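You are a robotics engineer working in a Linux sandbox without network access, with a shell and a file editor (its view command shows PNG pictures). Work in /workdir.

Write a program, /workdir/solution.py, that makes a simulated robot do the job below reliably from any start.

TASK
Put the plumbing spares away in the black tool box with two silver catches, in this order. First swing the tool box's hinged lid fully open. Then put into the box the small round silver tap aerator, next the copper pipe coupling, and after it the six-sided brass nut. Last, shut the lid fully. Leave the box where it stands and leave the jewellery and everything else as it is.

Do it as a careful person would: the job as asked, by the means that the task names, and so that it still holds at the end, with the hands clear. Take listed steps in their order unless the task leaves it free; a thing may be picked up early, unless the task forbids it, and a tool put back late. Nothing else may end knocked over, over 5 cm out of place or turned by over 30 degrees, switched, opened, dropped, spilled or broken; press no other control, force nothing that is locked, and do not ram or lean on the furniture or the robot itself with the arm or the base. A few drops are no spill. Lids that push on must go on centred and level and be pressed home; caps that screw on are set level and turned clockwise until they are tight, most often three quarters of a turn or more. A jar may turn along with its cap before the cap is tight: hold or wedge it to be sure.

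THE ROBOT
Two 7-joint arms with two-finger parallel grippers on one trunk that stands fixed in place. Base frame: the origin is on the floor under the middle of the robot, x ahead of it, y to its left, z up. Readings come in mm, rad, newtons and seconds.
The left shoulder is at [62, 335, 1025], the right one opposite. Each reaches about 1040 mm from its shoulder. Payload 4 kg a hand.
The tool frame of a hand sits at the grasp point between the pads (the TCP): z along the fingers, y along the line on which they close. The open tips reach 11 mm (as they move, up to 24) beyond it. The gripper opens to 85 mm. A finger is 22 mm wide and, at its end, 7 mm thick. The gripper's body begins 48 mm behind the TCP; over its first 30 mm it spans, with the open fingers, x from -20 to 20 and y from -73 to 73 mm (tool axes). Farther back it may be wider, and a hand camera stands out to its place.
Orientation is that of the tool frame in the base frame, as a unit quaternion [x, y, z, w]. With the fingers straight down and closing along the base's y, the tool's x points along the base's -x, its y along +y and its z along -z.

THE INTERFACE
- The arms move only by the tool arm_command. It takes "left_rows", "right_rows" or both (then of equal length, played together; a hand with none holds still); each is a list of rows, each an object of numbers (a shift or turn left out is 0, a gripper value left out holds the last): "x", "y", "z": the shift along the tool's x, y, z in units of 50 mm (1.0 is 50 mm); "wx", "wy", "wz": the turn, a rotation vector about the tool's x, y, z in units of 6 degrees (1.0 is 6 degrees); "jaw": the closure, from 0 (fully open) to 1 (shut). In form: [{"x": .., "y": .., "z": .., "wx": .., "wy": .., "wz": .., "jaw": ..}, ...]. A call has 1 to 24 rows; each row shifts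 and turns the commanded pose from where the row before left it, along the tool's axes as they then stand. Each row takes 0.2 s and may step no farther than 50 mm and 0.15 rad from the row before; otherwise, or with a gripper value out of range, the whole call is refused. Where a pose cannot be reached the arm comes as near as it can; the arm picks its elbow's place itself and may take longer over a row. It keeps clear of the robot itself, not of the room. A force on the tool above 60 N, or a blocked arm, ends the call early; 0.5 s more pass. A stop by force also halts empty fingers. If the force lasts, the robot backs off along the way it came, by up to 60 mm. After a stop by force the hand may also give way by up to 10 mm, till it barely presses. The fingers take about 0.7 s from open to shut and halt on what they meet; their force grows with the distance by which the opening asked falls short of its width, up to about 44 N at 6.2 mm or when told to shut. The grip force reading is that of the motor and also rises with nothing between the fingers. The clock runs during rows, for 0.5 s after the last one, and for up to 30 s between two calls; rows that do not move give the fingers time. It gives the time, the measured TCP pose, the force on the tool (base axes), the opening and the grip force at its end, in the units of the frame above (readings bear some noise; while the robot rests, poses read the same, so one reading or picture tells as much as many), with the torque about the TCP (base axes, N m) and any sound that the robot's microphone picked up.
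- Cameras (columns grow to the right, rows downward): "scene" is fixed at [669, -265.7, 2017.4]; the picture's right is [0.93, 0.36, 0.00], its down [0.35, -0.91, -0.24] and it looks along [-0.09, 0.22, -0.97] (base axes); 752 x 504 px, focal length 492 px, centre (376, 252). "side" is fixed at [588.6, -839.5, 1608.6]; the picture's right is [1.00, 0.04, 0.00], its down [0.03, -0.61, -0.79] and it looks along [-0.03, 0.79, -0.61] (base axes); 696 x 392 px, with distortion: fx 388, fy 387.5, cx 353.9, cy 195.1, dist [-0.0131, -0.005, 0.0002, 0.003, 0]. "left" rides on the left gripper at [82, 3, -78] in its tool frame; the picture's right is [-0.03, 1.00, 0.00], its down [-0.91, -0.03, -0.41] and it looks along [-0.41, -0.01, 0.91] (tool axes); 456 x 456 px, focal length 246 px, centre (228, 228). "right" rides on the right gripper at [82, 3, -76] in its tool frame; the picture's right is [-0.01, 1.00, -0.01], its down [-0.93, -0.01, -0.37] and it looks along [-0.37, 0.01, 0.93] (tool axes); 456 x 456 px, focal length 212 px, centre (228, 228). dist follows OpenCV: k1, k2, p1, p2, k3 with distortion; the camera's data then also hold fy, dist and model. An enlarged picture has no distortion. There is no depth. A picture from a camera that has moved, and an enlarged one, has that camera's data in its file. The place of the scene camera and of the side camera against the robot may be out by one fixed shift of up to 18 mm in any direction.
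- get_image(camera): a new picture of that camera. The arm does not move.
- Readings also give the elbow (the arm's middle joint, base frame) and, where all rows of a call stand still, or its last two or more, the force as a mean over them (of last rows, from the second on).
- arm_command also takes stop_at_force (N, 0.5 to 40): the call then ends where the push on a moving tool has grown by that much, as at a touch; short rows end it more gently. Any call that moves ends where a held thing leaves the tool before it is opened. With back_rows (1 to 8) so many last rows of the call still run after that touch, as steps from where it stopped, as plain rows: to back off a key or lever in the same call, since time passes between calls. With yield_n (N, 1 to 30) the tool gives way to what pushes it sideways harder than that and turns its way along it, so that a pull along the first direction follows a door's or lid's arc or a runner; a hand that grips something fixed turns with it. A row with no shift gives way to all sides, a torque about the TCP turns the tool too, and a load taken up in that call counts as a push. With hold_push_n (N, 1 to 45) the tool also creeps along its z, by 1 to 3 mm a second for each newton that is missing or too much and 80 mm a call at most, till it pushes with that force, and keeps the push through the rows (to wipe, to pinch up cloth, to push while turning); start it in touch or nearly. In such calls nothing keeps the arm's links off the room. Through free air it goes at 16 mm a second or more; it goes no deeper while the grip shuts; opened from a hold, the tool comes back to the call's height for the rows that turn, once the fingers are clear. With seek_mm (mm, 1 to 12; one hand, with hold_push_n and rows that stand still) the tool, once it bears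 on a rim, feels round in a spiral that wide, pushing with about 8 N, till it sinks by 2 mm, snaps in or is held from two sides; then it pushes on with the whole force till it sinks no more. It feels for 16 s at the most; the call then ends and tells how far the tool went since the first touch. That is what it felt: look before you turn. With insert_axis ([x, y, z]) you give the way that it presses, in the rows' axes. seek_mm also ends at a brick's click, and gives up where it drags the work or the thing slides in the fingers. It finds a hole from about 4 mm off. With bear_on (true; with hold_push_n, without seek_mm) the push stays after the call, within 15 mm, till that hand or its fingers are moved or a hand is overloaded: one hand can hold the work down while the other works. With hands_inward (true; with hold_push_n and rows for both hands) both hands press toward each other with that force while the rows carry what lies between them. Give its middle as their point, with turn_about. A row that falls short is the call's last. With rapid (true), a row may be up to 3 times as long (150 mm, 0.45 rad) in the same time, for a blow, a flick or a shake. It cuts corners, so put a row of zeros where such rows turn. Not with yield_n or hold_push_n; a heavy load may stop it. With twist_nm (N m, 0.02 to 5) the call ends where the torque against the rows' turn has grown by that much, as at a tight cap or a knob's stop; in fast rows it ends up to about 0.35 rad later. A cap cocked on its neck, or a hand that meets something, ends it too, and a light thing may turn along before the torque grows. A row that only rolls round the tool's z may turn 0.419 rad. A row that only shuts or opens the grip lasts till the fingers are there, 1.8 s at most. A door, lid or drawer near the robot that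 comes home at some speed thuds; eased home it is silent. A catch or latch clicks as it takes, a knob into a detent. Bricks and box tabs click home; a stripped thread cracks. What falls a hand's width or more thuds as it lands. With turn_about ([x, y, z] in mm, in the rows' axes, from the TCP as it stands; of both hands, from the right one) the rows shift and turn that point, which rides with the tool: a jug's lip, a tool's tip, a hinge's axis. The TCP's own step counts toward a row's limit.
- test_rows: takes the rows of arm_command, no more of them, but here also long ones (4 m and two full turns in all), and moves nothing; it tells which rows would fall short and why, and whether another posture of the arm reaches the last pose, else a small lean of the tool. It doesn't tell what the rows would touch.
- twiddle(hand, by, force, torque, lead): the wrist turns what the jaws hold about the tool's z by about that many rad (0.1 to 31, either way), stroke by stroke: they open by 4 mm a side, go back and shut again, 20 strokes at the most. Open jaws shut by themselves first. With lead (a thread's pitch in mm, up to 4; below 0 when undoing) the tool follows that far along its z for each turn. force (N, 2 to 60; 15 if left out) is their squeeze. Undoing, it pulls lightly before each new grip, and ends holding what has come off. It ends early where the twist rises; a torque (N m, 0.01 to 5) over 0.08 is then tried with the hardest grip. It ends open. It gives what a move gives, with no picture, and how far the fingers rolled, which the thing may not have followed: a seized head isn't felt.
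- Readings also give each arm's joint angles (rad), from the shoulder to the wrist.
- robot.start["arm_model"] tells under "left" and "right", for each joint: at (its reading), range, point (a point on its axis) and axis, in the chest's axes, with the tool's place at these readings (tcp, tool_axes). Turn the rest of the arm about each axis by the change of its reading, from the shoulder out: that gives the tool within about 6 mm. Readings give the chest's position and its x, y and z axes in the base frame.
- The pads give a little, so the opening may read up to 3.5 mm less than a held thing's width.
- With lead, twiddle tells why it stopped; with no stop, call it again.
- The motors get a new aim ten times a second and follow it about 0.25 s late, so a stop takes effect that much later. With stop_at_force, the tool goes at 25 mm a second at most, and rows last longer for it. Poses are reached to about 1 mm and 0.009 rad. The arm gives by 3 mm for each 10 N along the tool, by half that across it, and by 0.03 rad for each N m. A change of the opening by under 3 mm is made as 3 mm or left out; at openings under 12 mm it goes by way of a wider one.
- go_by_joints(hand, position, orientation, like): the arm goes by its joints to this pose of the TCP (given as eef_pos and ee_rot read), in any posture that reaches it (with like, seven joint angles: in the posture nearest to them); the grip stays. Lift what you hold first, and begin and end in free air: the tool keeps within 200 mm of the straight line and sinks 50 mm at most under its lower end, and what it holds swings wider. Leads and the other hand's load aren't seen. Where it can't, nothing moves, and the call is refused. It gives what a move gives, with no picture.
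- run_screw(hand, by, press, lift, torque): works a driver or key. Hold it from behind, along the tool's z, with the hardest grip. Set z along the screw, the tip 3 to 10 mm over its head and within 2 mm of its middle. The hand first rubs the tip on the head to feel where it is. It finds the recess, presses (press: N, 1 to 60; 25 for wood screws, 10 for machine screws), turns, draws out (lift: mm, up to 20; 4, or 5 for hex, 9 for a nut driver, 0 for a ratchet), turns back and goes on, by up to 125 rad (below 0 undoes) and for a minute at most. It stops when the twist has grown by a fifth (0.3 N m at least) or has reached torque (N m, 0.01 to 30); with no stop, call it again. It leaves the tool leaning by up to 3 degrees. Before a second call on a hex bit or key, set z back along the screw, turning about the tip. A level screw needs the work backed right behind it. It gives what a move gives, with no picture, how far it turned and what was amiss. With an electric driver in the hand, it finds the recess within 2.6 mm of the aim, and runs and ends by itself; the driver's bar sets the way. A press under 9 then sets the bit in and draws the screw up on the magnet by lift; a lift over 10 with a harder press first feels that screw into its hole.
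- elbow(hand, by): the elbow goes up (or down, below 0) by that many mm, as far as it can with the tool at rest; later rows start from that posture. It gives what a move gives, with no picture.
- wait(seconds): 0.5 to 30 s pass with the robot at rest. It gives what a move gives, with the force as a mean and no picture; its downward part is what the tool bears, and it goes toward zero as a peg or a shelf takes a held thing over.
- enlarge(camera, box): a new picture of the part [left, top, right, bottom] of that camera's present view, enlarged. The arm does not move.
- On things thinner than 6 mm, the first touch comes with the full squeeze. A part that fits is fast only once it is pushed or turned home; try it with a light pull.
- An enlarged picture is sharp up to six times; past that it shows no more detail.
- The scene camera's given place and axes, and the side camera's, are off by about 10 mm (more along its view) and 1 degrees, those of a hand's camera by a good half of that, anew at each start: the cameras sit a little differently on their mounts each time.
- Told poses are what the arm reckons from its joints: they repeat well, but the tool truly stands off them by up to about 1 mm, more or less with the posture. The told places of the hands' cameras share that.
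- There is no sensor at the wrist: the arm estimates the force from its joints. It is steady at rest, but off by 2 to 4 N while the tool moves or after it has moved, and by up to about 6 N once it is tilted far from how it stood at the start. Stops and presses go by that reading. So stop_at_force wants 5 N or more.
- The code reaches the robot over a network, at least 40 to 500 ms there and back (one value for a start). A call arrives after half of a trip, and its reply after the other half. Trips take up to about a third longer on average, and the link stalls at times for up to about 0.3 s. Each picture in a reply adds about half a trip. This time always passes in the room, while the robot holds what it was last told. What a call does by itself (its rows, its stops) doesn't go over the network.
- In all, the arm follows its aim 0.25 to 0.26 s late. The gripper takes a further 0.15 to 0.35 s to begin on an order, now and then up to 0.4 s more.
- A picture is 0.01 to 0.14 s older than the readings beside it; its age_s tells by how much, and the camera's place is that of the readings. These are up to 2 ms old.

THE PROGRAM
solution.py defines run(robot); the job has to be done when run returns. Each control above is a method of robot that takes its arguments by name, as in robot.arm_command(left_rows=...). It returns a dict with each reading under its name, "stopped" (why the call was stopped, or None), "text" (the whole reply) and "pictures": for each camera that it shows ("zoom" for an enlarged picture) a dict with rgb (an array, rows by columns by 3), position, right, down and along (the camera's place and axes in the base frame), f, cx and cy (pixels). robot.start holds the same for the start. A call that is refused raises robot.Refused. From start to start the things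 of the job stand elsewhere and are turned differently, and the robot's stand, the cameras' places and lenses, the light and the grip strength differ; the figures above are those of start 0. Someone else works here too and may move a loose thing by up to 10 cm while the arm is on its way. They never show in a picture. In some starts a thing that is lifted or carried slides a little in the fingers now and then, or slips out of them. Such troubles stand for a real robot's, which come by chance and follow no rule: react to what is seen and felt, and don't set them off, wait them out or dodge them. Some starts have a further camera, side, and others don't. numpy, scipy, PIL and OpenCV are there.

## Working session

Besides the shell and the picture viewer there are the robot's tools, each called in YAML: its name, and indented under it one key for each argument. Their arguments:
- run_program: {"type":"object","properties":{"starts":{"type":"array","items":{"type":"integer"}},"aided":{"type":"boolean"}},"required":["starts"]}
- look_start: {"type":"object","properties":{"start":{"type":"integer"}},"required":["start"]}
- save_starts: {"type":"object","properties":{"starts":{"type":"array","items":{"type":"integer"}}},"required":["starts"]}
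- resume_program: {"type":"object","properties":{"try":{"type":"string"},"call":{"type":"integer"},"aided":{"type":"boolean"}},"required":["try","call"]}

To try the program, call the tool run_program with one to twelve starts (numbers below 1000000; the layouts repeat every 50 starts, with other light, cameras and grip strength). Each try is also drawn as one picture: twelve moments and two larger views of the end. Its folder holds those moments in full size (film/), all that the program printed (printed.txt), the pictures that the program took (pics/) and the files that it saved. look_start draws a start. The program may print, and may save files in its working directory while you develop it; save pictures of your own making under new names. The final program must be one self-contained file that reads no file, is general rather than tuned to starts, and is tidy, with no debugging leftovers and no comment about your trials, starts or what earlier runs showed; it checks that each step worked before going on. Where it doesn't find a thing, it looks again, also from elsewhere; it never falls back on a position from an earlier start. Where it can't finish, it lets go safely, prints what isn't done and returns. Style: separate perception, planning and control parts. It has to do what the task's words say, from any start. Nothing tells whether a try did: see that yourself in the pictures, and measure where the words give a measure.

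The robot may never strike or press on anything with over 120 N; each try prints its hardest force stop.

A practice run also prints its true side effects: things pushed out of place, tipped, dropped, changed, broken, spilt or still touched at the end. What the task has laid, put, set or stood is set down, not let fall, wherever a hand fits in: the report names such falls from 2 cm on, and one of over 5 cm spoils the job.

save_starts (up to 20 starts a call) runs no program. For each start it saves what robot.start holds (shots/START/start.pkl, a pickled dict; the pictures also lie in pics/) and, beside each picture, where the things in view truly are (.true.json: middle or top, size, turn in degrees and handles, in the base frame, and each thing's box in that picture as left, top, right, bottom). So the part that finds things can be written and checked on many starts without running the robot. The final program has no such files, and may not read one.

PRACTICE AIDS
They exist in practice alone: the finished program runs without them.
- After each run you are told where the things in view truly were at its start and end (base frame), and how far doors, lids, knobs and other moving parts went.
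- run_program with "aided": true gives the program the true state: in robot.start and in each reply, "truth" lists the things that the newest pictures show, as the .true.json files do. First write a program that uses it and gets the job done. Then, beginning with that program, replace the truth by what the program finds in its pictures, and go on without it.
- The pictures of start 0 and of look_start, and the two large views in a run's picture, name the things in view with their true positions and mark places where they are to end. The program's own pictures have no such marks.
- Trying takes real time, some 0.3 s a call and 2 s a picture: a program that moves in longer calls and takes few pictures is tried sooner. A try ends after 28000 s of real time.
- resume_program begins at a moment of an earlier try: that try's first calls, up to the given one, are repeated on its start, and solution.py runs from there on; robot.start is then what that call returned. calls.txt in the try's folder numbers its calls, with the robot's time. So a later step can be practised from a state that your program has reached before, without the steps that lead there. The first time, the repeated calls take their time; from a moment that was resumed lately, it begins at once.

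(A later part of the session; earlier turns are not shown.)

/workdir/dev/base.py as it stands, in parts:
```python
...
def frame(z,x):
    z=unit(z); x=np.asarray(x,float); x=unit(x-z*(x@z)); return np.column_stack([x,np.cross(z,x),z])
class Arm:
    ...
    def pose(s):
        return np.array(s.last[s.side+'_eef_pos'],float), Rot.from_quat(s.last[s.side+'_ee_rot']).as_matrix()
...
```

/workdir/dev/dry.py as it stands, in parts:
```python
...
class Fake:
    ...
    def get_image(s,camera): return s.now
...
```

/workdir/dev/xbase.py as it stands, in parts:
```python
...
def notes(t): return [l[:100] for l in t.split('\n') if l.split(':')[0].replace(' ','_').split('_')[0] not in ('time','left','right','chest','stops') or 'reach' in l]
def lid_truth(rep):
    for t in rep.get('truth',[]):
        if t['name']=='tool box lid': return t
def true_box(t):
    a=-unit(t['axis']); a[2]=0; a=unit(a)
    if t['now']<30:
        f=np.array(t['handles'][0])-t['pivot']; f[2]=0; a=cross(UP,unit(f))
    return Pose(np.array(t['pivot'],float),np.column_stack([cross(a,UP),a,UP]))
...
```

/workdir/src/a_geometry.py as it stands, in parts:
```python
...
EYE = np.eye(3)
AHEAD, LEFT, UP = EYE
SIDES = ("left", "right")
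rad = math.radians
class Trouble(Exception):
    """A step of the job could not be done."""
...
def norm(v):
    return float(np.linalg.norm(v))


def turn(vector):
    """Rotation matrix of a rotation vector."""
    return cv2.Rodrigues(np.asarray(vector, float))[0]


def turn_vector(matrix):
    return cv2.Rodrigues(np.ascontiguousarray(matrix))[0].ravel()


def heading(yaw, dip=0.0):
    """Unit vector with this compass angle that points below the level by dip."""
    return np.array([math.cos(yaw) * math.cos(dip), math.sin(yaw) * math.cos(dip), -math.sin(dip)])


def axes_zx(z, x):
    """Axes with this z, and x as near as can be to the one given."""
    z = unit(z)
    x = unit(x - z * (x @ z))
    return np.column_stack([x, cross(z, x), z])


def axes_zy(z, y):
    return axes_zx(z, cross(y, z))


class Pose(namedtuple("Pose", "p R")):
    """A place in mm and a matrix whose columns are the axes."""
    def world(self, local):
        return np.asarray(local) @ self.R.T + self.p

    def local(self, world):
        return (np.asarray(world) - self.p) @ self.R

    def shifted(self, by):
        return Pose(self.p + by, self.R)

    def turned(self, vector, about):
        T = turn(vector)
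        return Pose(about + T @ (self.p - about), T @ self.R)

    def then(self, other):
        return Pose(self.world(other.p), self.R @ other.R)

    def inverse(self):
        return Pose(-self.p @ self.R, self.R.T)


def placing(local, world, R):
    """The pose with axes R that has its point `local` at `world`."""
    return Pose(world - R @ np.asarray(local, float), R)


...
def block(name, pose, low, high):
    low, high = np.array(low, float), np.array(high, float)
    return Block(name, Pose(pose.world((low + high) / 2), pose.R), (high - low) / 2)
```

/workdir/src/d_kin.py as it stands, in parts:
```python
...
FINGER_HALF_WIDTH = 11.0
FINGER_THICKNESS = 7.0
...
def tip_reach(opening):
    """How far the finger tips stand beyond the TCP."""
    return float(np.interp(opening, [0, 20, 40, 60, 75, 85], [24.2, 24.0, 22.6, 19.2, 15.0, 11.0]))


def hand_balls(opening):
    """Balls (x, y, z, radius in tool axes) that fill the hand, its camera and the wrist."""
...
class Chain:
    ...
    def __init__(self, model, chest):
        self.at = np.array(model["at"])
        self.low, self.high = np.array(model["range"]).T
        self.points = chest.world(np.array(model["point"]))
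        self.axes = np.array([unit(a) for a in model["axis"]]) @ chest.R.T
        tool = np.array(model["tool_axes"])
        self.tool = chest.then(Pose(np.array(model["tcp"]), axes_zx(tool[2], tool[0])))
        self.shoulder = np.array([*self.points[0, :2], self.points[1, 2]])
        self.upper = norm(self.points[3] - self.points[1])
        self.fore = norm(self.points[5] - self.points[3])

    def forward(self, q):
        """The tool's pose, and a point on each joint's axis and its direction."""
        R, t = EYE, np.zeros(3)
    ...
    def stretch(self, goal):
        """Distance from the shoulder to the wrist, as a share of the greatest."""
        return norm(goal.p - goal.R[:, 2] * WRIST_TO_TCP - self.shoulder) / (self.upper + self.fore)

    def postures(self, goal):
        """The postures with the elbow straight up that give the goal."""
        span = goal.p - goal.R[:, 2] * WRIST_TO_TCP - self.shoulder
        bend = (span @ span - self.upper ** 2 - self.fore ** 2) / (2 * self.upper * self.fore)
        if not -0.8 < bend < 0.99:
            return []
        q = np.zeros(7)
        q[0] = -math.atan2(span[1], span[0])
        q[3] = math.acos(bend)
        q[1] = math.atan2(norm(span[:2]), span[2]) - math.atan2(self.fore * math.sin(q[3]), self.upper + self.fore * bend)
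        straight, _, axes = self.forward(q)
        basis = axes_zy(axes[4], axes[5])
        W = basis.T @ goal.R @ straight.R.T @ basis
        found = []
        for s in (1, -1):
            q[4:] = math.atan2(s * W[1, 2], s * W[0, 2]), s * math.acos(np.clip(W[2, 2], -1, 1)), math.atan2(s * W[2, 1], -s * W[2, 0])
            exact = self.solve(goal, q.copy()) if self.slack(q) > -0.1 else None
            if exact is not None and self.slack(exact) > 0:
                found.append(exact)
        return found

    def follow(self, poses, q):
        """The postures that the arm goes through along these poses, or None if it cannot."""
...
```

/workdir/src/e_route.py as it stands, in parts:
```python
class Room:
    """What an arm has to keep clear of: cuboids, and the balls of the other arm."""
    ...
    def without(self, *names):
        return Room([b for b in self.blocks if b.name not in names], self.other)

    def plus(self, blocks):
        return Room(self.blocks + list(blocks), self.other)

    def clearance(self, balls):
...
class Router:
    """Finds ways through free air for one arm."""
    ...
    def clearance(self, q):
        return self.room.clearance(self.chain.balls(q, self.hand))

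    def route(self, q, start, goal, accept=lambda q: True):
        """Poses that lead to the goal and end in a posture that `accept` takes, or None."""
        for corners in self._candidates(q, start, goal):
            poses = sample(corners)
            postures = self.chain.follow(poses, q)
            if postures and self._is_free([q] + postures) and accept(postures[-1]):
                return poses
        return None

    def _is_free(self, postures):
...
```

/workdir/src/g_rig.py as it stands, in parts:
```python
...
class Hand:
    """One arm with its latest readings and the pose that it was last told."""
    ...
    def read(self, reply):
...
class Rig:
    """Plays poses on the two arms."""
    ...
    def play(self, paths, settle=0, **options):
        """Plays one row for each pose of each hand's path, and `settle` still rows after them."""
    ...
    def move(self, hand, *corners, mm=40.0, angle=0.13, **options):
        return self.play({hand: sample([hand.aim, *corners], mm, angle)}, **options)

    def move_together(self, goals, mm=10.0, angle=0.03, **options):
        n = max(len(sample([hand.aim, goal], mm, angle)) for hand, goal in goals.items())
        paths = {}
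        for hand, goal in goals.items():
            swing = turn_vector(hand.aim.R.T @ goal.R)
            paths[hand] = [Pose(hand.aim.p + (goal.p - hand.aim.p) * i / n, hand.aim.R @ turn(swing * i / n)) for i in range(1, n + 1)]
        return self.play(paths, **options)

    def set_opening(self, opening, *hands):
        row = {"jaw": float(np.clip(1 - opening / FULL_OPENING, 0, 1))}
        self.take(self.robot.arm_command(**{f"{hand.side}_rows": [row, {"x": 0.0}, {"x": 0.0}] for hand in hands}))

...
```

View /workdir/view/a.png

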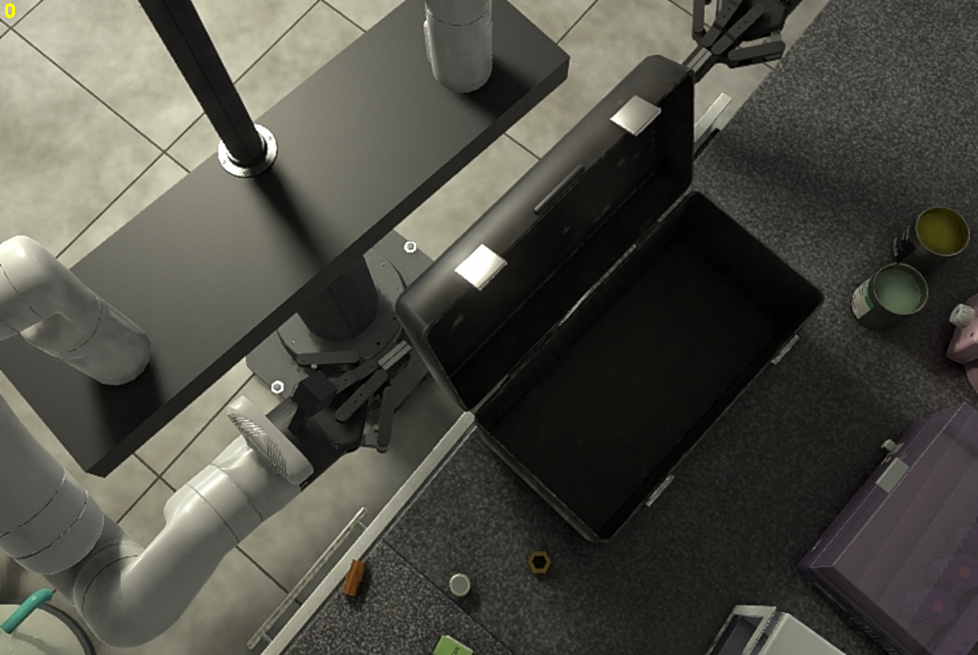

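```bash
cd /workdir/src; cat > b_things.py <<'E'
# ----------------------------------------------------------------------------
# The things of the job
# ----------------------------------------------------------------------------


class ToolBox:
    """The tool box. Its origin is the middle of the hinge, x points to the catches, y runs along the hinge."""

    HINGE_HEIGHT = 124.0
    REAR, FRONT, END = 2.0, 211.0, 199.0
    MIDDLE = (REAR + FRONT) / 2
    SEAM, LID_TOP = -1.0, 54.0
    HANDLE_TOP, HANDLE_WIDTH, HANDLE_END = 73.0, 22.5, 83.0
    WALL, FLOOR = 14.0, 4.0
    AJAR, OPEN = rad(2.3), rad(105)

    def __init__(self, x, y, yaw, worktop):
        self.centre, self.yaw, self.worktop = np.array([x, y]), yaw, worktop
        self.front, self.along = heading(yaw), heading(yaw + math.pi / 2)
        hinge = np.array([x, y, worktop + self.HINGE_HEIGHT]) - self.front * self.MIDDLE
        self.pose = Pose(hinge, np.column_stack([self.front, self.along, UP]))

    def lid(self, angle):
        return self.pose.turned(-self.along * angle, self.pose.p)

    def blocks(self, angle):
        rear, front, end, foot, wall = self.REAR, self.FRONT, self.END, -self.HINGE_HEIGHT, self.WALL
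        lid, grip = self.lid(angle), self.HANDLE_WIDTH / 2
        return [block("box", self.pose, (rear, -end, foot), (rear + wall, end, 0)),
                block("box", self.pose, (front - wall, -end, foot), (front, end, 0)),
                block("box", self.pose, (rear, -end, foot), (front, wall - end, 0)),
                block("box", self.pose, (rear, end - wall, foot), (front, end, 0)),
                block("lid", lid, (rear, 1 - end, 0), (front, end - 1, self.LID_TOP)),
                block("lid", lid, (front, -35, 0), (front + 6, 35, 10)),
                block("handle", lid, (self.MIDDLE - grip, -self.HANDLE_END, self.LID_TOP),
                      (self.MIDDLE + grip, self.HANDLE_END, self.HANDLE_TOP))]


E
cat > f_plans.py <<'E'
# ----------------------------------------------------------------------------
# Planning: the steps of the job
# ----------------------------------------------------------------------------


class Stroke(namedtuple("Stroke", "steps balls margin")):
    """Close work for one hand: poses, each with the room to keep clear of there (or None)."""

    @property
    def start(self):
        return self.steps[0][0]

    def works_from(self, chain, q):
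        postures = chain.follow([pose for pose, _ in self.steps], q)
        return postures is not None and all(
            room is None or room.clearance(chain.balls(posture, self.balls)) >= self.margin
            for posture, (_, room) in zip(postures, self.steps))

    def feasible(self, chain):
        return (all(chain.stretch(pose) < 0.985 for pose, _ in self.steps)
                and any(self.works_from(chain, q) for q in chain.postures(self.start)))


class Fingertip:
    """The shut fingers, held so that an edge or a corner of their tip meets an upright wall."""

    def __init__(self, normal, dip, skew):
        self.normal, self.square = normal, skew == 0
        self.R = axes_zx(-normal * math.cos(dip) - UP * math.sin(dip), UP) @ turn([skew, 0, 0])
        towards = np.sign(np.round(-normal @ self.R, 2))
        self.point = np.array([FINGER_HALF_WIDTH * towards[0], FINGER_THICKNESS * towards[1], tip_reach(0)])

    def at(self, spot, off=0.0, up=0.0, roll=0.0):
        spot = spot + self.normal * off + UP * up
        return placing(self.point, spot, self.R).turned(self.normal * roll, spot)


def behind_the_fingers(opening):
    balls = hand_balls(opening)
    return balls[balls[:, 3] > 5]


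def wedge_strokes(chain, room, spot, normal, square_only=False):
    """Ways to set the finger tips' edge into the seam at this spot, the best first."""
    skews = [0] if square_only else range(-60, 61, 10)
    for dip, skew in sorted(itertools.product((42, 47, 36, 52), skews), key=lambda c: abs(c[0] - 42) + 2 * abs(c[1])):
        tip = Fingertip(normal, rad(dip), rad(skew))
        steps = [(tip.at(spot, 30, 30), room), (tip.at(spot, 8, 14), room), (tip.at(spot, 0, -6), room), (tip.at(spot, -28), None)]
        if tip.square:
            steps += [(tip.at(spot, -28, 0, WEDGE_ROLL * k), None) for k in (1, 0, -1, 0)]
            steps += [(tip.at(spot, 0, 0, WEDGE_ROLL * k), room) for k in (1, 0, -1, 0)]
        stroke = Stroke(steps, behind_the_fingers(0), 3.0)
        if stroke.feasible(chain):
            yield stroke, tip


WEDGE_ROLL = 0.42


def seam_stations(box):
    """Pairs of opposite spots on the seam as {side: (spot, outward normal, whether the lid parts there)}."""
    def by_side(a, b):
        return dict(zip(SIDES, (a, b) if a[1] @ LEFT > 0 else (b, a)))

    near = -np.sign(box.along @ AHEAD)
    ends = [by_side(*[(box.pose.world([out, e * box.END, box.SEAM]), e * box.along, True) for e in (1, -1)])
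            for out in (176, 150)]
    faces = [by_side((box.pose.world([box.FRONT, near * s, box.SEAM]), box.front, True),
                     (box.pose.world([box.REAR, near * s, box.SEAM]), -box.front, False)) for s in (65, 160)]
    return ends + faces if abs(box.along @ LEFT) > 0.7 else faces + ends


def lid_spot(box, end, out, angle):
    """A point on the lid's end wall, so far out from the hinge."""
    return box.lid(angle).world([out, end * (box.END - 3), 19])


def clamp_strokes(chain, room, box, end, out, angles):
    """Ways for a finger tip on this end of the lid to go with it through the angles, the best first."""
    rooms = [room.plus(box.blocks(angle)) for angle in angles]
    choices = itertools.product(range(12, 60, 9), range(-60, 61, 10))
    for dip, skew in sorted(choices, key=lambda c: -math.cos(rad(c[0])) * math.cos(rad(c[1]))):
        tip = Fingertip(end * box.along, rad(dip), rad(skew))
        spots = [lid_spot(box, end, out, angle) for angle in angles]
        steps = [(tip.at(spots[0], 30), rooms[0])]
        for spot, around in zip(spots, rooms):
            steps += [(tip.at(spot), around), (tip.at(spot, -18), None)]
        stroke = Stroke(steps + [(tip.at(spots[-1], 30), rooms[-1])], behind_the_fingers(0), 3.0)
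        if stroke.feasible(chain):
            yield stroke, tip


HANDLE_OPENING = 42.0


def handle_strokes(chain, room, box, angles):
    """Ways to take the carrying handle and go with it through the angles; gives the grip in the lid's frame."""
    rooms = [room.plus(box.blocks(angle)).without("handle") for angle in angles]
    for lean, end in itertools.product((50, 42, 58, 34, 65, 25), (1, -1)):
        R = axes_zx(np.array([0, -end * math.sin(rad(lean)), -math.cos(rad(lean))]), UP)
        low_edge = (-FINGER_HALF_WIDTH, 0, tip_reach(box.HANDLE_WIDTH))
        grip = placing(low_edge, np.array([box.MIDDLE, end * 35, box.LID_TOP + 3.5]), R)
        away = grip.shifted(UP * 45)
        steps = [(box.lid(angles[0]).then(away), rooms[0])]
        steps += [(box.lid(angle).then(grip), around) for angle, around in zip(angles, rooms)]
        stroke = Stroke(steps + [(box.lid(angles[-1]).then(away), rooms[-1])], behind_the_fingers(HANDLE_OPENING), 3.0)
        if stroke.feasible(chain):
            yield stroke, grip


def camera_goal(mount, place, target, roll):
    """The tool's pose that has the camera at `place` looking at `target`, the picture's top toward `roll`."""
    view = axes_zy(np.asarray(target, float) - place, -heading(roll))
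    return Pose(np.asarray(place, float), view).then(mount.inverse())


def rest_pose(side):
    s = 1 if side == "left" else -1
    return Pose(np.array([300.0, s * 560, 1270]), axes_zx(heading(s * 0.7, rad(60)), UP))


E
cat > h_job.py <<'E'
# ----------------------------------------------------------------------------
# Control: the job
# ----------------------------------------------------------------------------


class Mover:
    """Takes the arms through free air."""

    def __init__(self, rig):
        self.rig = rig

    def room(self, hand, blocks):
        other = self.rig.other(hand)
        return Room(blocks, other.chain.balls(other.q, hand_balls(other.opening)))

    def travel(self, hand, goal, blocks, accept=lambda q: True):
        for _ in range(3):
            path = Router(hand.chain, hand_balls(hand.opening), self.room(hand, blocks)).route(hand.q, hand.aim, goal, accept)
            if path is None:
                return False
            if self.rig.play({hand: path}, settle=1):
                return True
        return False

    def begin(self, hand, choices, blocks, tries=4):
        """Goes to the start of the first stroke that can be reached and returns what came with it."""
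        for stroke, detail in itertools.islice(choices, tries):
            if self.travel(hand, stroke.start, blocks, lambda q: stroke.works_from(hand.chain, q)):
                return detail
        raise Trouble(f"the {hand.side} hand finds no way to its work")

    def rest(self, hand, blocks):
        if norm(hand.aim.p - rest_pose(hand.side).p) > 20:
            self.travel(hand, rest_pose(hand.side), blocks)


class LidWork:
    """Frees the lid from its catch, swings it and presses it home."""

    def __init__(self, rig, mover, scene):
        self.rig, self.mover, self.scene = rig, mover, scene
        self.hands = list(rig.hands.values())

    def unlatch(self):
        """Squeezes the box from two sides with the finger tips' edges in the seam and twists them like blades."""
        box, blocks = self.scene.box, self.scene.blocks()
        room = Room(blocks)
        for station in seam_stations(box):
            first = {h: next(wedge_strokes(h.chain, room, *station[h.side][:2]), None) for h in self.hands}
            if all(first.values()) and any(first[h][1].square and station[h.side][2] for h in self.hands):
                break
        else:
            raise Trouble("the hands cannot get at the lid's seam")
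        self.rig.set_opening(0, *self.hands)
        tips = {h: self.mover.begin(h, wedge_strokes(h.chain, room, *station[h.side][:2]), blocks) for h in self.hands}
        spots = {h: station[h.side][0] for h in self.hands}
        blades = [h for h in self.hands if tips[h].square and station[h.side][2]]
        try:
            return self._pry(tips, spots, blades)
        finally:
            self._let_go({h: tips[h].at(spots[h], 25, 8) for h in self.hands})

    def _pry(self, tips, spots, blades):
        def go(off, up=0.0, roll=0.0, mm=3.0):
            goals = {}
            for h, tip in tips.items():
                goal = tip.at(spots[h], off, up + lift[h], roll * (h in blades))
                goals[h] = goal.turned(sag[h], goal.world(tip.point))
            done = self.rig.move_together(goals, mm=mm, angle=0.05, settle=3)
            trace(self, 'pry', off, up, roll, tips, zero)
            return done

        def touch(h):
            return h.pose.world(tips[h].point)

        def span():
            return sum(touch(h) @ tips[h].normal for h in tips)

        lift, sag = {h: 0.0 for h in tips}, {h: np.zeros(3) for h in tips}
        zero = None
        go(7, 14, mm=10)
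        zero = {h: h.force for h in tips}
        go(-8, 14)
        go(-8, -12)
        shut = span()
        lift = {h: (touch(h) - spots[h]) @ UP for h in tips}
        depth = 17.0
        go(-depth)
        push = np.mean([(h.force - zero[h]) @ tips[h].normal for h in tips])
        depth = float(np.clip(depth * PRY_FORCE / max(push, 1.0), depth, 28))
        for h in tips:
            lift[h] += float(np.clip(0.5 * ((h.force - zero[h]) @ UP + 1), -2, 3))
            sag[h] = turn_vector(tips[h].R @ h.pose.R.T) * depth / 17 * UP
        for roll in (0, 1, 0, -1, 0, 1, -1, 0):
            done = go(-depth, roll=roll * WEDGE_ROLL)
            if span() < shut - 5:
                return True
            if not done:
                break
        return False

    def _let_go(self, goals):
        for _ in range(3):
            if self.rig.move_together(goals, mm=5, angle=0.06, settle=1):
                break

    def swing(self, start, finish):
        box, room = self.scene.box, Room(self.scene.fixed)
        angles = np.linspace(start, finish, 8)
        ends = {h: np.sign(box.along @ LEFT) * (1 if h.side == "left" else -1) for h in self.hands}
        for out in (165, 140, 115):
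            if all(next(clamp_strokes(h.chain, room, box, ends[h], out, angles), None) for h in self.hands):
                return self._swing_between_hands(room, ends, out, angles)
        for hand in sorted(self.hands, key=lambda h: h.chain.shoulder @ box.front):
            if next(handle_strokes(hand.chain, room, box, angles), None):
                return self._swing_by_handle(room, hand, angles)
        raise Trouble("the hands cannot follow the lid")

    def _swing_between_hands(self, room, ends, out, angles):
        box, blocks = self.scene.box, self.scene.blocks()
        self.rig.set_opening(0, *self.hands)
        tips = {h: self.mover.begin(h, clamp_strokes(h.chain, room, box, ends[h], out, angles), blocks) for h in self.hands}

        def poses(angle, off):
            return {h: tips[h].at(lid_spot(box, ends[h], out, angle), off) for h in self.hands}

        opening = angles[-1] > angles[0]
        first = angles[0] + (rad(2.5) if opening else 0.0)
        last = angles[-1] + (rad(1.5) if opening else -rad(1.0))
        self.rig.move_together(poses(angles[0] - rad(1.5) * opening, 6))
        self.rig.move_together(poses(first, -CLAMP_DEPTH), mm=3, settle=2)
        trace(self, 'clamped', [(t.R[:, 2].round(2)) for t in tips.values()], out)
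        arc = [poses(angle, -CLAMP_DEPTH) for angle in eased(first, last)]
        done = self.rig.play({h: [p[h] for p in arc] for h in self.hands}, settle=2)
        trace(self, 'swung')
        self._let_go({h: tips[h].at(h.pose.world(tips[h].point), 30) for h in self.hands})
        trace(self, 'free')
        return done

    def _swing_by_handle(self, room, hand, angles):
        box, blocks = self.scene.box, self.scene.blocks()
        self.mover.rest(self.rig.other(hand), blocks)
        self.rig.set_opening(HANDLE_OPENING, hand)
        grip = self.mover.begin(hand, handle_strokes(hand.chain, room, box, angles), blocks)
        opening = angles[-1] > angles[0]
        last = angles[-1] + (0.0 if opening else -rad(3.0))
        self.rig.move(hand, box.lid(angles[0]).then(grip), mm=8, settle=1)
        self.rig.set_opening(0, hand)
        trace(self, 'gripped', hand.side, hand.opening, grip.R[:, 2].round(2))
        done = self.rig.play({hand: [box.lid(angle).then(grip) for angle in eased(angles[0], last)]}, settle=2)
        trace(self, 'swung', hand.opening, hand.force)
        self.rig.set_opening(HANDLE_OPENING, hand)
        self._let_go({hand: hand.aim.shifted(hand.aim.R @ grip.R.T @ UP * 45)})
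        trace(self, 'free')
        return done


PRY_FORCE = 27.0
CLAMP_DEPTH = 15.0


def eased(first, last):
    """Angles from first to last that begin and end slowly."""
    n = max(4, math.ceil(abs(last - first) / rad(2.4)))
    return first + (last - first) * (1 - np.cos(np.pi * np.arange(1, n + 1) / n)) / 2


E
cd ../dev; cat > e21.py <<'E'
LOG=[]
def trace(w,tag,*a):
    t=lid_truth(w.rig.robot.get_image(camera='scene')) if tag!='pry' else None
    if tag=='pry':
        off,up,roll,tips,zero=a
        if zero is None or up>0: return
        B=w.scene.box.pose
        s='%.0f %.0f %.1f '%(off,up,roll)+' '.join('[%.1f h%.1f P%.0f z%.0f]'%((h.pose.world(tp.point)-B.p)@tp.normal,B.local(h.pose.world(tp.point))[2],(h.force-zero[h])@tp.normal,(h.force-zero[h])[2]) for h,tp in tips.items())
        print(s,*notes(w.rig.text))
    else: print(tag,t and t['now'],t and w.scene.box.pose.local(t['pivot']).round(),*a,*notes(w.rig.text))
class Scene:
    def __init__(s,t):
        s.see(t); s.angle=0; O=Pose(np.zeros(3),EYE); z=s.box.worktop
        s.fixed=[block('top',O,(400,-2000,0),(1500,2000,z+30)),block('pole',O,(-40,-40,0),(40,40,2000))]
    def see(s,t):
        B=true_box(t); c=B.world([106.5,0,0]); s.box=ToolBox(c[0],c[1],math.atan2(B.R[1,0],B.R[0,0]),B.p[2]-124)
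    def blocks(s): return s.fixed+s.box.blocks(s.angle)
VIEWS={'right':[((330,-200,1270),(680,0,810),10),((600,-520,1230),(700,-130,810),75),((640,-300,1200),(680,-280,810),-35),((620,-130,1340),(680,-120,810),0),((680,0,1220),(730,20,810),20),((580,140,1290),(640,200,810),55)],
 'left':[((330,300,1270),(680,200,810),-10),((580,680,1230),(680,280,810),-75),((650,420,1220),(680,380,810),35),((660,230,1340),(700,200,810),0),((680,40,1220),(730,20,810),-20),((580,-120,1290),(660,-180,810),-55)]}
def survey(rig,mover,robot):
    O=Pose(np.zeros(3),EYE); blocks=[block('top',O,(380,-2000,0),(1500,2000,1030)),block('pole',O,(-40,-40,0),(40,40,2000))]
    shots=[]
    for h in rig.hands.values(): mover.rest(h,blocks)
    for h in rig.hands.values():
        c=robot.start['pictures'][h.side]; T=Hand(h.side,robot.start).pose
        mount=T.inverse().then(Pose(np.array(c['position']),np.column_stack([c['right'],c['down'],c['along']])))
        mount=Pose(mount.p,axes_zx(mount.R[:,2],mount.R[:,0]))
        for place,target,roll in VIEWS[h.side]:
            if mover.travel(h,camera_goal(mount,place,target,rad(roll)),blocks):
                r=robot.get_image(camera=h.side); shots.append(dict(side=h.side,pic=r['pictures'].get(h.side),tool=tuple(h.pose),truth=r.get('truth'),q=h.q))
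            else: print('no view',h.side,place)
        mover.rest(h,blocks)
    pickle.dump(shots,open('survey.pkl','wb'))
def run(robot):
    rig=Rig(robot); mover=Mover(rig); sc=Scene(lid_truth(robot.start))
    survey(rig,mover,robot)
    w=LidWork(rig,mover,sc)
    ok=w.unlatch(); print('UNLATCH',ok)
    if not ok and not hasattr(robot,'calls'): return
    sc.see(lid_truth(robot.get_image(camera='scene'))); sc.angle=ToolBox.AJAR
    w.swing(ToolBox.AJAR,ToolBox.OPEN); sc.angle=ToolBox.OPEN
    for h in rig.hands.values(): mover.rest(h,sc.blocks())
    w.swing(ToolBox.OPEN,0); sc.angle=0
    for h in rig.hands.values(): mover.rest(h,sc.blocks())
E
cat > mk.sh <<'E'
#!/bin/bash
cd /workdir; cat src/a_geometry.py src/b_things.py src/d_kin.py src/e_route.py src/f_plans.py src/g_rig.py src/h_job.py dev/xbase.py dev/$1.py > solution.py
E
./mk.sh e21; cd /tmp; for i in $(seq 0 29); do echo -n "$i: "; python /workdir/dev/dry.py $i 2>&1 | grep -E "FAKE|no view|Trouble|Error|clamped|gripped" | cut -c1-110 | tr '\n' '|'; echo; done
```

```text
0: no view left (580, 680, 1230)|NameError: name 'pickle' is not defined. Did you forget to import 'pickle'?|
1: no view left (330, 300, 1270)|no view left (580, 680, 1230)|NameError: name 'pickle' is not defined. Did you forget to import 'pickle'?|
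2: no view left (330, 300, 1270)|no view left (580, 680, 1230)|NameError: name 'pickle' is not defined. Did you forget to import 'pickle'?|
3: no view left (330, 300, 1270)|no view left (580, 680, 1230)|NameError: name 'pickle' is not defined. Did you forget to import 'pickle'?|
4: no view left (580, 680, 1230)|NameError: name 'pickle' is not defined. Did you forget to import 'pickle'?|
5: no view left (580, 680, 1230)|NameError: name 'pickle' is not defined. Did you forget to import 'pickle'?|
6: no view left (330, 300, 1270)|no view left (580, 680, 1230)|NameError: name 'pickle' is not defined. Did you forget to import 'pickle'?|
7: no view left (580, 680, 1230)|no view right (330, -200, 1270)|NameError: name 'pickle' is not defined. Did you forget to import 'pickle'?|
8: no view left (330, 300, 1270)|no view left (580, 680, 1230)|NameError: name 'pickle' is not defined. Did you forget to import 'pickle'?|
9: no view left (580, 680, 1230)|NameError: name 'pickle' is not defined. Did you forget to import 'pickle'?|
10: no view left (580, 680, 1230)|NameError: name 'pickle' is not defined. Did you forget to import 'pickle'?|
11: no view left (580, 680, 1230)|NameError: name 'pickle' is not defined. Did you forget to import 'pickle'?|
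12: no view left (580, 680, 1230)|NameError: name 'pickle' is not defined. Did you forget to import 'pickle'?|
13: no view left (580, 680, 1230)|NameError: name 'pickle' is not defined. Did you forget to import 'pickle'?|
14: no view left (330, 300, 1270)|no view left (580, 680, 1230)|no view right (330, -200, 1270)|NameError: name 'pickle' is not defined. Did you forget to import 'pickle'?|
15: no view left (330, 300, 1270)|no view left (580, 680, 1230)|no view right (330, -200, 1270)|NameError: name 'pickle' is not defined. Did you forget to import 'pickle'?|
16: no view left (330, 300, 1270)|no view left (580, 680, 1230)|NameError: name 'pickle' is not defined. Did you forget to import 'pickle'?|
17: no view left (330, 300, 1270)|no view left (580, 680, 1230)|NameError: name 'pickle' is not defined. Did you forget to import 'pickle'?|
18: no view left (330, 300, 1270)|no view left (580, 680, 1230)|NameError: name 'pickle' is not defined. Did you forget to import 'pickle'?|
19: no view left (580, 680, 1230)|NameError: name 'pickle' is not defined. Did you forget to import 'pickle'?|
20: no view left (330, 300, 1270)|no view left (580, 680, 1230)|NameError: name 'pickle' is not defined. Did you forget to import 'pickle'?|
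21: no view left (580, 680, 1230)|NameError: name 'pickle' is not defined. Did you forget to import 'pickle'?|
22: no view left (330, 300, 1270)|no view left (580, 680, 1230)|NameError: name 'pickle' is not defined. Did you forget to import 'pickle'?|
23: no view left (330, 300, 1270)|no view left (580, 680, 1230)|no view right (330, -200, 1270)|NameError: name 'pickle' is not defined. Did you forget to import 'pickle'?|
24: no view left (580, 680, 1230)|NameError: name 'pickle' is not defined. Did you forget to import 'pickle'?|
25: no view left (580, 680, 1230)|NameError: name 'pickle' is not defined. Did you forget to import 'pickle'?|
26: no view left (330, 300, 1270)|no view left (580, 680, 1230)|NameError: name 'pickle' is not defined. Did you forget to import 'pickle'?|
27: no view left (580, 680, 1230)|NameError: name 'pickle' is not defined. Did you forget to import 'pickle'?|
28: no view left (580, 680, 1230)|no view right (330, -200, 1270)|no view right (600, -520, 1230)|NameError: name 'pickle' is not defined. Did you forget to import 'pickle'?|
29: no view left (330, 300, 1270)|no view left (580, 680, 1230)|no view right (330, -200, 1270)|NameError: name 'pickle' is not defined. Did you forget to import 'pickle'?|
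```

```bash
cd /workdir/dev; sed -i '1i import pickle' xbase.py; ./mk.sh e21; cat > t.py <<'E'
from dry import *
M=runpy.run_path('/workdir/solution.py'); globals().update({k:v for k,v in M.items() if k[0]!='_'})
A=[]
for i in range(30):
    r=Fake(i,M)
    for s in SIDES:
        c=r.start['pictures'][s]; T=Hand(s,r.start).pose
        m=T.inverse().then(Pose(np.array(c['position']),np.column_stack([c['right'],c['down'],c['along']])))
        A.append([*m.p,*m.R[:,2],m.R[0,0],c['f'],c['cx'],c['cy'],*c['rgb'].shape[:2],c.get('dist') is not None])
A=np.array(A,float); print(A.min(0),A.mean(0),A.max(0),sep='\n'); print({k:v for k,v in c.items() if k!='rgb'})
mount=Pose(np.array([82,0,-77.]),axes_zx(np.array([-.39,0,.92]),LEFT))
rig=Rig(r)
for s in SIDES:
    h=rig.hands[s]
    print('rest',h.chain.postures(rest_pose(s)))
    for pl,t,ro in VIEWS[s]:
        P=camera_goal(mount,pl,t,rad(ro)); print(s,pl,P.p,P.R[:,2],round(h.chain.stretch(P),2),h.chain.postures(P)[:1])
E
python t.py
```

```text
[ 73.51  -6.96 -80.83  -0.5   -0.07   0.86  -0.12 211.9  228.   228.   456.   456.     0.  ]
[ 80.05  -0.23 -76.73  -0.43  -0.01   0.9   -0.01 238.22 228.   228.   456.   456.     0.  ]
[ 88.76   7.09 -73.1   -0.35   0.07   0.94   0.1  268.5  228.   228.   456.   456.     0.  ]
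{'position': array([ 272.6, -130.8, 1338. ]), 'right': array([-0.09,  1.  ,  0.03]), 'down': array([0.87, 0.07, 0.48]), 'along': array([ 0.48,  0.07, -0.88]), 'f': 223.6, 'cx': 228.0, 'cy': 228.0, 'age_s': 0.041}
rest [array([-0.82, -0.28,  0.  ,  1.5 , -0.06,  1.41,  0.12])]
left (330, 300, 1270) [ 355.78  286.41 1161.36] [ 0.86 -0.19 -0.48] 0.39 [array([-0.46, -0.72,  0.01,  2.39, -0.93,  0.77,  1.05])]
left (580, 680, 1230) [ 588.58  641.26 1124.74] [ 0.23 -0.89 -0.38] 1.06 []
left (650, 420, 1220) [ 620.26  383.95 1117.68] [ 0.39  0.13 -0.91] 0.79 [array([-0.03,  0.31,  0.  ,  1.35,  0.14,  1.09, -0.64])]
left (660, 230, 1340) [ 622.42  224.01 1234.15] [ 0.46 -0.05 -0.89] 0.88 [array([ 0.21,  0.31,  0.  ,  1.  ,  0.05,  1.36, -0.22])]
left (680, 40, 1220) [ 650.09   50.41 1112.06] [ 0.48 -0.18 -0.86] 0.83 [array([ 0.47,  0.45, -0.  ,  1.2 ,  0.07,  0.96, -0.14])]
left (580, -120, 1290) [ 571.68  -95.75 1180.48] [ 0.37 -0.43 -0.83] 0.87 [array([ 0.63,  0.45, -0.  ,  1.02, -0.15,  1.09,  0.38])]
rest [array([ 0.84, -0.58,  0.6 ,  1.51,  0.75,  1.71, -0.71]), array([ 0.84, -0.58,  0.59,  1.51, -2.4 , -1.71,  2.43])]
right (330, -200, 1270) [ 352.39 -164.66 1165.58] [ 0.84  0.29 -0.46] 0.4 [array([-1.18, -1.02, -0.27,  2.36, -1.28,  1.45,  0.94])]
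right (600, -520, 1230) [ 608.88 -482.63 1124.28] [ 0.23  0.89 -0.39] 0.92 []
right (640, -300, 1200) [ 613.46 -268.53 1095.32] [ 0.41 -0.18 -0.89] 0.76 [array([ 0.24,  0.32, -0.04,  1.42,  0.34,  1.06, -1.02])]
right (620, -130, 1340) [ 586.42 -127.97 1232.66] [ 0.49  0.02 -0.87] 0.87 [array([ 0.28,  0.3 , -0.32,  1.05,  0.35,  1.36, -0.56])]
right (680, 0, 1220) [ 650.09  -10.41 1112.06] [ 0.48  0.18 -0.86] 0.85 [array([ 0.51,  0.5 , -0.05,  1.12,  0.14,  1.  , -0.24])]
right (580, 140, 1290) [ 567.18  115.85 1180.89] [ 0.33  0.43 -0.84] 0.9 [array([ 0.5 ,  0.52, -0.33,  0.92,  0.08,  1.16,  0.22])]
```

```bash
cd /workdir/dev; python - <<'E'
p='../src/d_kin.py'; s=open(p).read()
s=s.replace("""        self.fore = norm(self.points[5] - self.points[3])
""","""        self.fore = norm(self.points[5] - self.points[3])
        shoulder_axis = self.forward(np.zeros(7))[2][1]
        self.facing = math.atan2(-shoulder_axis[0], shoulder_axis[1])
""").replace("q[0] = -math.atan2(span[1], span[0])","q[0] = self.facing - math.atan2(span[1], span[0])")
open(p,'w').write(s)
s=open('e21.py').read()
i=s.index("VIEWS="); j=s.index("def survey")
s=s[:i]+'''VIEWS={'right':[((390,-150,1190),20,34,0),((560,-480,1140),55,38,0),((615,-290,1100),-25,62,-30),((590,-130,1235),2,61,0),((660,-10,1115),20,60,0),((567,116,1180),52,57,25)],
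 'left':[((400,230,1190),-10,34,0),((520,600,1140),-50,40,0),((620,400,1115),20,64,30),((625,224,1235),-5,62,0),((660,50,1115),-20,60,0),((572,-96,1180),-50,56,-25)]}
def view_pose(p,yaw,dip,roll): return Pose(np.array(p,float),axes_zx(heading(rad(yaw),rad(dip)),UP)@turn([0,0,-rad(roll)]))
'''+s[j:]
s=s.replace("for place,target,roll in VIEWS[h.side]:","for place,*v in VIEWS[h.side]:").replace("camera_goal(mount,place,target,rad(roll))","view_pose(place,*v)")
open('e21.py','w').write(s)
E
./mk.sh e21; cd /tmp; time (for i in $(seq 0 29); do echo -n "$i: "; python /workdir/dev/dry.py $i 2>&1 | grep -E "FAKE|no view|Trouble:|Error|clamped|gripped" | sed 's/array//g; s/-0.0 \[[-0. ]*\]//; s/  */ /g' | cut -c1-80 | tr '\n' '|'; echo; done)
```

```text
0: gripped left 0.0 [ 0. 0.77 -0.64] |gripped left 0.0 [ 0. 0.77 -0.64] |
1: <run_path>.Trouble: the hands cannot get at the lid's seam|
2: clamped [([ 0.73, -0.67, -0.13]), ([ 0.4, 0.9, -0.2])] 165 |clamped [([ 0.73, -0.67, -0.13]), ([ 0.4, 0.9, -0.2])] 165 |
3: <run_path>.Trouble: the hands cannot get at the lid's seam|
4: gripped left 0.0 [ 0. 0.77 -0.64] |gripped left 0.0 [ 0. 0.77 -0.64] |
5: clamped [([ 0.5 , -0.84, -0.18]), ([-0. , 0.98, -0.21])] 165 |clamped [([ 0.5 , -0.84, -0.18]), ([-0. , 0.98, -0.21])] 165 |
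6: gripped left 0.0 [ 0. 0.77 -0.64] |gripped left 0.0 [ 0. 0.77 -0.64] |
7: gripped left 0.0 [ 0. -0.67 -0.74] |gripped left 0.0 [ 0. -0.56 -0.83] |
8: clamped [([ 0.69, -0.71, -0.13]), ([ 0.45, 0.87, -0.2 ])] 165 |clamped [([ 0.69, -0.71, -0.13]), ([ 0.45, 0.87, -0.2 ])] 165 |
9: clamped [([ 0.52, -0.83, -0.18]), ([-0.03, 0.98, -0.21])] 165 |clamped [([ 0.37, -0.87, -0.34]), ([-0.03, 0.98, -0.21])] 165 |
10: gripped left 0.0 [ 0. -0.77 -0.64] |<run_path>.Trouble: the right hand finds no way to its work|
11: clamped [([ 0.2 , -0.96, -0.2 ]), ([-0.03, 0.98, -0.21])] 165 |clamped [([ 0.03, -0.98, -0.21]), ([-0.03, 0.98, -0.21])] 165 |
12: clamped [([ 0.49, -0.86, -0.16]), ([ 0.19, 0.96, -0.21])] 165 |clamped [([ 0.49, -0.86, -0.16]), ([ 0.19, 0.96, -0.21])] 165 |
13: clamped [([ 0.7 , -0.7 , -0.13]), ([ 0.09, 0.97, -0.21])] 165 |clamped [([ 0.7 , -0.7 , -0.13]), ([ 0.09, 0.97, -0.21])] 165 |
14: <run_path>.Trouble: the hands cannot get at the lid's seam|
15: clamped [([ 0.51, -0.83, -0.21]), ([ 0.32, 0.94, -0.13])] 165 |clamped [([ 0.51, -0.83, -0.21]), ([ 0.32, 0.94, -0.13])] 165 |
16: clamped [([ 0.68, -0.71, -0.18]), ([ 0.6 , 0.79, -0.13])] 140 |clamped [([ 0.68, -0.71, -0.18]), ([ 0.6 , 0.79, -0.13])] 140 |
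17: clamped [([ 0.6 , -0.78, -0.16]), ([ 0.39, 0.9 , -0.2 ])] 165 |clamped [([ 0.6 , -0.78, -0.16]), ([ 0.39, 0.9 , -0.2 ])] 165 |
18: clamped [([ 0.5 , -0.85, -0.16]), ([ 0.18, 0.96, -0.21])] 165 |clamped [([ 0.5 , -0.85, -0.16]), ([ 0.18, 0.96, -0.21])] 165 |
19: <run_path>.Trouble: the hands cannot get at the lid's seam|
20: gripped left 0.0 [ 0. -0.77 -0.64] |<run_path>.Trouble: the right hand finds no way to its work|
21: clamped [([ 0.48, -0.86, -0.18]), ([ 0.37, 0.91, -0.2 ])] 165 |clamped [([ 0.48, -0.86, -0.18]), ([ 0.37, 0.91, -0.2 ])] 165 |
22: clamped [([ 0.37, -0.87, -0.34]), ([-0.03, 0.98, -0.21])] 165 |clamped [([ 0.37, -0.87, -0.34]), ([-0.03, 0.98, -0.21])] 165 |
23: clamped [([ 0.5 , -0.72, -0.48]), ([ 0.42, 0.88, -0.21])] 140 |clamped [([ 0.5 , -0.72, -0.48]), ([ 0.42, 0.88, -0.21])] 140 |
24: clamped [([ 0.34, -0.81, -0.47]), ([ 0. , 0.98, -0.21])] 165 |clamped [([ 0.5 , -0.85, -0.18]), ([ 0. , 0.98, -0.21])] 165 |
25: clamped [([ 0.48, -0.86, -0.2 ]), ([ 0.37, 0.91, -0.18])] 165 |clamped [([ 0.48, -0.86, -0.2 ]), ([ 0.37, 0.91, -0.18])] 165 |
26: clamped [([ 0.27, -0.94, -0.21]), ([-0.1 , 0.97, -0.2 ])] 165 |clamped [([ 0.27, -0.94, -0.21]), ([-0.1 , 0.97, -0.2 ])] 165 |
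27: gripped left 0.0 [ 0. 0.67 -0.74] |gripped left 0.0 [ 0. 0.77 -0.64] |
28: <run_path>.Trouble: the hands cannot get at the lid's seam|
29: clamped [([ 0.6 , -0.79, -0.16]), ([ 0.4, 0.9, -0.2])] 165 |clamped [([ 0.6 , -0.79, -0.16]), ([ 0.4, 0.9, -0.2])] 165 |
real	2m15.135s
user	2m20.257s
sys	0m1.077s
```

```bash
cd /workdir/dev; python - <<'E'
p='../src/f_plans.py'; s=open(p).read()
i=s.index("def wedge_strokes"); j=s.index("def lid_spot")
s=s[:i]+'''BLADE_ROLL = 0.45


def wedge_strokes(chain, room, spot, normal, pries):
    """Ways to set the finger tips into the seam at this spot, each with the rolls that it allows, the best first."""
    balls = behind_the_fingers(0)
    choices = itertools.product((42, 47, 36, 52), range(-60, 61, 10))
    for dip, skew in sorted(choices, key=lambda c: abs(c[0] - 42) + 2 * abs(c[1])):
        tip = Fingertip(normal, rad(dip), rad(skew))
        steps = [(tip.at(spot, 30, 30), room), (tip.at(spot, 8, 14), room), (tip.at(spot, 0, -6), room), (tip.at(spot, -28), None)]
        for rolls in ((1, -1), (1,), (-1,)) if tip.square and pries else ((),):
            more = [step for k in rolls for step in (
                (tip.at(spot, -28, 0, k * BLADE_ROLL), None), (tip.at(spot, 0, 0, k * BLADE_ROLL), room), (tip.at(spot), None))]
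            stroke = Stroke(steps + more, balls, 3.0)
            if stroke.feasible(chain):
                yield stroke, (tip, rolls)
                break


def seam_stations(box):
    """Pairs of opposite spots on the seam as {side: (spot, outward normal, whether the lid parts there)}."""
    def by_side(a, b):
        return dict(zip(SIDES, (a, b) if a[1] @ LEFT > 0 else (b, a)))

    near = -np.sign(box.along @ AHEAD)
    ends = [by_side(*[(box.pose.world([out, e * box.END, box.SEAM]), e * box.along, True) for e in (1, -1)])
            for out in (174, 150, 125, 100)]
    faces = [by_side((box.pose.world([box.FRONT, near * s, box.SEAM]), box.front, True),
                     (box.pose.world([box.REAR, near * s, box.SEAM]), -box.front, False)) for s in (65, 160)]
    return ends + faces if abs(box.along @ LEFT) > 0.7 else faces + ends


'''+s[j:]
open(p,'w').write(s)
p='../src/h_job.py'; s=open(p).read()
s=s.replace("""        raise Trouble(f"the {hand.side} hand finds no way to its work")
""","        return None\n")
i=s.index("        for station in seam_stations(box):"); j=s.index("    def _pry")
s=s[:i]+'''        for station in seam_stations(box):
            best = [next(wedge_strokes(h.chain, room, *station[h.side]), None) for h in self.hands]
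            if not all(best) or not any(rolls for _, (_, rolls) in best):
                continue
            self.rig.set_opening(0, *self.hands)
            chosen = {h: self.mover.begin(h, wedge_strokes(h.chain, room, *station[h.side]), blocks) for h in self.hands}
            if not all(chosen.values()):
                continue
            tips = {h: chosen[h][0] for h in self.hands}
            spots = {h: station[h.side][0] for h in self.hands}
            trace(self, 'wedge', box.pose.local(spots[self.hands[0]]), [(c[0].R[:, 2].round(2).tolist(), c[1]) for c in chosen.values()])
            freed = self._pry(tips, spots, {h: chosen[h][1] for h in self.hands})
            self._let_go({h: tips[h].at(spots[h], 25, 8) for h in self.hands})
            return freed
        raise Trouble("the hands cannot get at the lid's seam")

'''+s[j:]
s=s.replace("def _pry(self, tips, spots, blades):","def _pry(self, tips, spots, rolls):").replace("def go(off, up=0.0, roll=0.0, mm=3.0):","def go(off, up=0.0, beat=0, mm=3.0):")
s=s.replace("                goal = tip.at(spots[h], off, up + lift[h], roll * (h in blades))","                roll = BLADE_ROLL * rolls[h][beat // 2 % len(rolls[h])] if rolls[h] and beat % 2 else 0.0\n                goal = tip.at(spots[h], off, up + lift[h], roll)")
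s=s.replace("off, up, roll, tips","off, up, beat, tips").replace("for roll in (0, 1, 0, -1, 0, 1, -1, 0):","for beat in range(7):").replace("roll=roll * WEDGE_ROLL","beat=beat")
i=s.index("        for out in (165, 140, 115):"); j=s.index("        def poses(angle, off)")
s=s[:i]+'''        blocks = self.scene.blocks()
        for out in (165, 140, 115):
            if all(next(clamp_strokes(h.chain, room, box, ends[h], out, angles), None) for h in self.hands):
                self.rig.set_opening(0, *self.hands)
                tips = {h: self.mover.begin(h, clamp_strokes(h.chain, room, box, ends[h], out, angles), blocks) for h in self.hands}
                if all(tips.values()):
                    return self._swing_between_hands(tips, ends, out, angles)
        for hand in sorted(self.hands, key=lambda h: h.chain.shoulder @ box.front):
            if next(handle_strokes(hand.chain, room, box, angles), None):
                self.mover.rest(self.rig.other(hand), blocks)
                self.rig.set_opening(HANDLE_OPENING, hand)
                grip = self.mover.begin(hand, handle_strokes(hand.chain, room, box, angles), blocks)
                if grip:
                    return self._swing_by_handle(hand, grip, angles)
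        raise Trouble("the hands cannot follow the lid")

    def _swing_between_hands(self, tips, ends, out, angles):
        box = self.scene.box

'''+s[j:]
i=s.index("    def _swing_by_handle"); j=s.index("        opening = angles[-1] > angles[0]\n        last = angles[-1] + (0.0")
s=s[:i]+"    def _swing_by_handle(self, hand, grip, angles):\n        box = self.scene.box\n"+s[j:]
open(p,'w').write(s)
E
./mk.sh e21; cat > dryall.sh <<'E'
#!/bin/bash
cd /tmp; f(){ echo "$1: $(python /workdir/dev/dry.py $1 2>&1 | grep -E "FAKE|no view|Trouble:|Error|$PAT" | sed 's/array//g; s/-0.0 \[[-0. ]*\]//; s/  */ /g' | cut -c1-120 | tr '\n' '|')"; }; export -f f; export PAT=$1; shift
OMP_NUM_THREADS=1 xargs -n1 -P2 bash -c 'f $0' <<< "$@"
E
chmod +x dryall.sh; ./dryall.sh wedge $(seq 0 29)
```

```text
1: wedge [125. 199. -1.] [([0.15, -0.74, -0.66], ()), ([0.02, 0.74, -0.67], (1,))] |
0: wedge [ 2. -160. -1.] [([0.11, -0.73, -0.67], ()), ([-0.11, 0.73, -0.67], (1,))] |
2: wedge [ 174. -199. -1.] [([0.13, -0.74, -0.66], ()), ([0.05, 0.74, -0.67], (1, -1))] |
3: wedge [125. 199. -1.] [([0.08, -0.68, -0.73], (-1,)), ([-0.09, 0.8, -0.59], (1,))] |
5: wedge [ 174. -199. -1.] [([0.0, -0.74, -0.67], (1, -1)), ([-0.0, 0.74, -0.67], (-1,))] |
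4: wedge [ 2. -65. -1.] [([0.05, -0.74, -0.67], ()), ([-0.05, 0.74, -0.67], (1, -1))] |
6: wedge [ 2. -65. -1.] [([0.06, -0.74, -0.67], ()), ([-0.06, 0.74, -0.67], (1, -1))] |
8: wedge [ 174. -199. -1.] [([0.09, -0.75, -0.66], ()), ([0.09, 0.74, -0.67], (1, -1))] |
9: wedge [174. 199. -1.] [([0.36, -0.69, -0.63], ()), ([-0.02, 0.74, -0.67], (1,))] |
7: wedge [211. 65. -1.] [([0.01, -0.74, -0.67], (-1,)), ([-0.01, 0.74, -0.67], ())] |
11: wedge [174. 199. -1.] [([0.02, -0.74, -0.67], (-1,)), ([-0.02, 0.74, -0.67], (1, -1))] |
12: wedge [ 174. -199. -1.] [([-0.14, -0.73, -0.67], (-1,)), ([0.14, 0.73, -0.67], (-1,))] |
13: wedge [ 174. -199. -1.] [([-0.06, -0.61, -0.79], (-1,)), ([0.07, 0.74, -0.67], (-1,))] |
14: wedge [174. 199. -1.] [([0.05, -0.74, -0.67], (-1,)), ([-0.05, 0.74, -0.67], (1,))] |
10: wedge [211. 65. -1.] [([-0.0, -0.74, -0.67], (1, -1)), ([0.0, 0.74, -0.67], ())] |
15: wedge [174. 199. -1.] [([0.39, -0.63, -0.67], (1, -1)), ([0.4, 0.81, -0.43], ())] |
16: wedge [ 174. -199. -1.] [([0.17, -0.72, -0.67], (1, -1)), ([0.0, 0.75, -0.66], ())] |
17: wedge [ 174. -199. -1.] [([-0.04, -0.74, -0.67], (-1,)), ([0.04, 0.74, -0.67], (1, -1))] |
18: wedge [ 174. -199. -1.] [([-0.14, -0.73, -0.67], (-1,)), ([0.14, 0.73, -0.67], (-1,))] |
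19: wedge [174. 199. -1.] [([0.19, -0.72, -0.67], (-1,)), ([-0.02, 0.75, -0.66], ())] |
21: wedge [ 174. -199. -1.] [([-0.02, -0.74, -0.67], (-1,)), ([0.02, 0.74, -0.67], (1, -1))] |
22: wedge [174. 199. -1.] [([0.2, -0.67, -0.72], ()), ([-0.02, 0.74, -0.67], (1,))] |
23: wedge [ 174. -199. -1.] [([0.01, -0.78, -0.63], ()), ([0.32, 0.67, -0.67], (-1,))] |
24: wedge [174. 199. -1.] [([0.17, -0.61, -0.78], ()), ([0.0, 0.74, -0.67], (1, -1))] |
25: wedge [ 174. -199. -1.] [([0.11, -0.73, -0.67], (1, -1)), ([-0.11, 0.73, -0.67], (1, -1))] |
20: wedge [211. 65. -1.] [([-0.05, -0.74, -0.67], (-1,)), ([0.05, 0.74, -0.67], ())] |
26: wedge [174. 199. -1.] [([0.21, -0.71, -0.67], (1, -1)), ([-0.04, 0.75, -0.66], ())] |
27: wedge [ 2. -65. -1.] [([0.16, -0.73, -0.67], ()), ([-0.16, 0.73, -0.67], (1,))] |
28: wedge [174. 199. -1.] [([0.2, -0.71, -0.67], (-1,)), ([0.14, 0.77, -0.63], ())] |
29: wedge [ 174. -199. -1.] [([-0.05, -0.74, -0.67], (-1,)), ([0.05, 0.74, -0.67], (1, -1))] |
```

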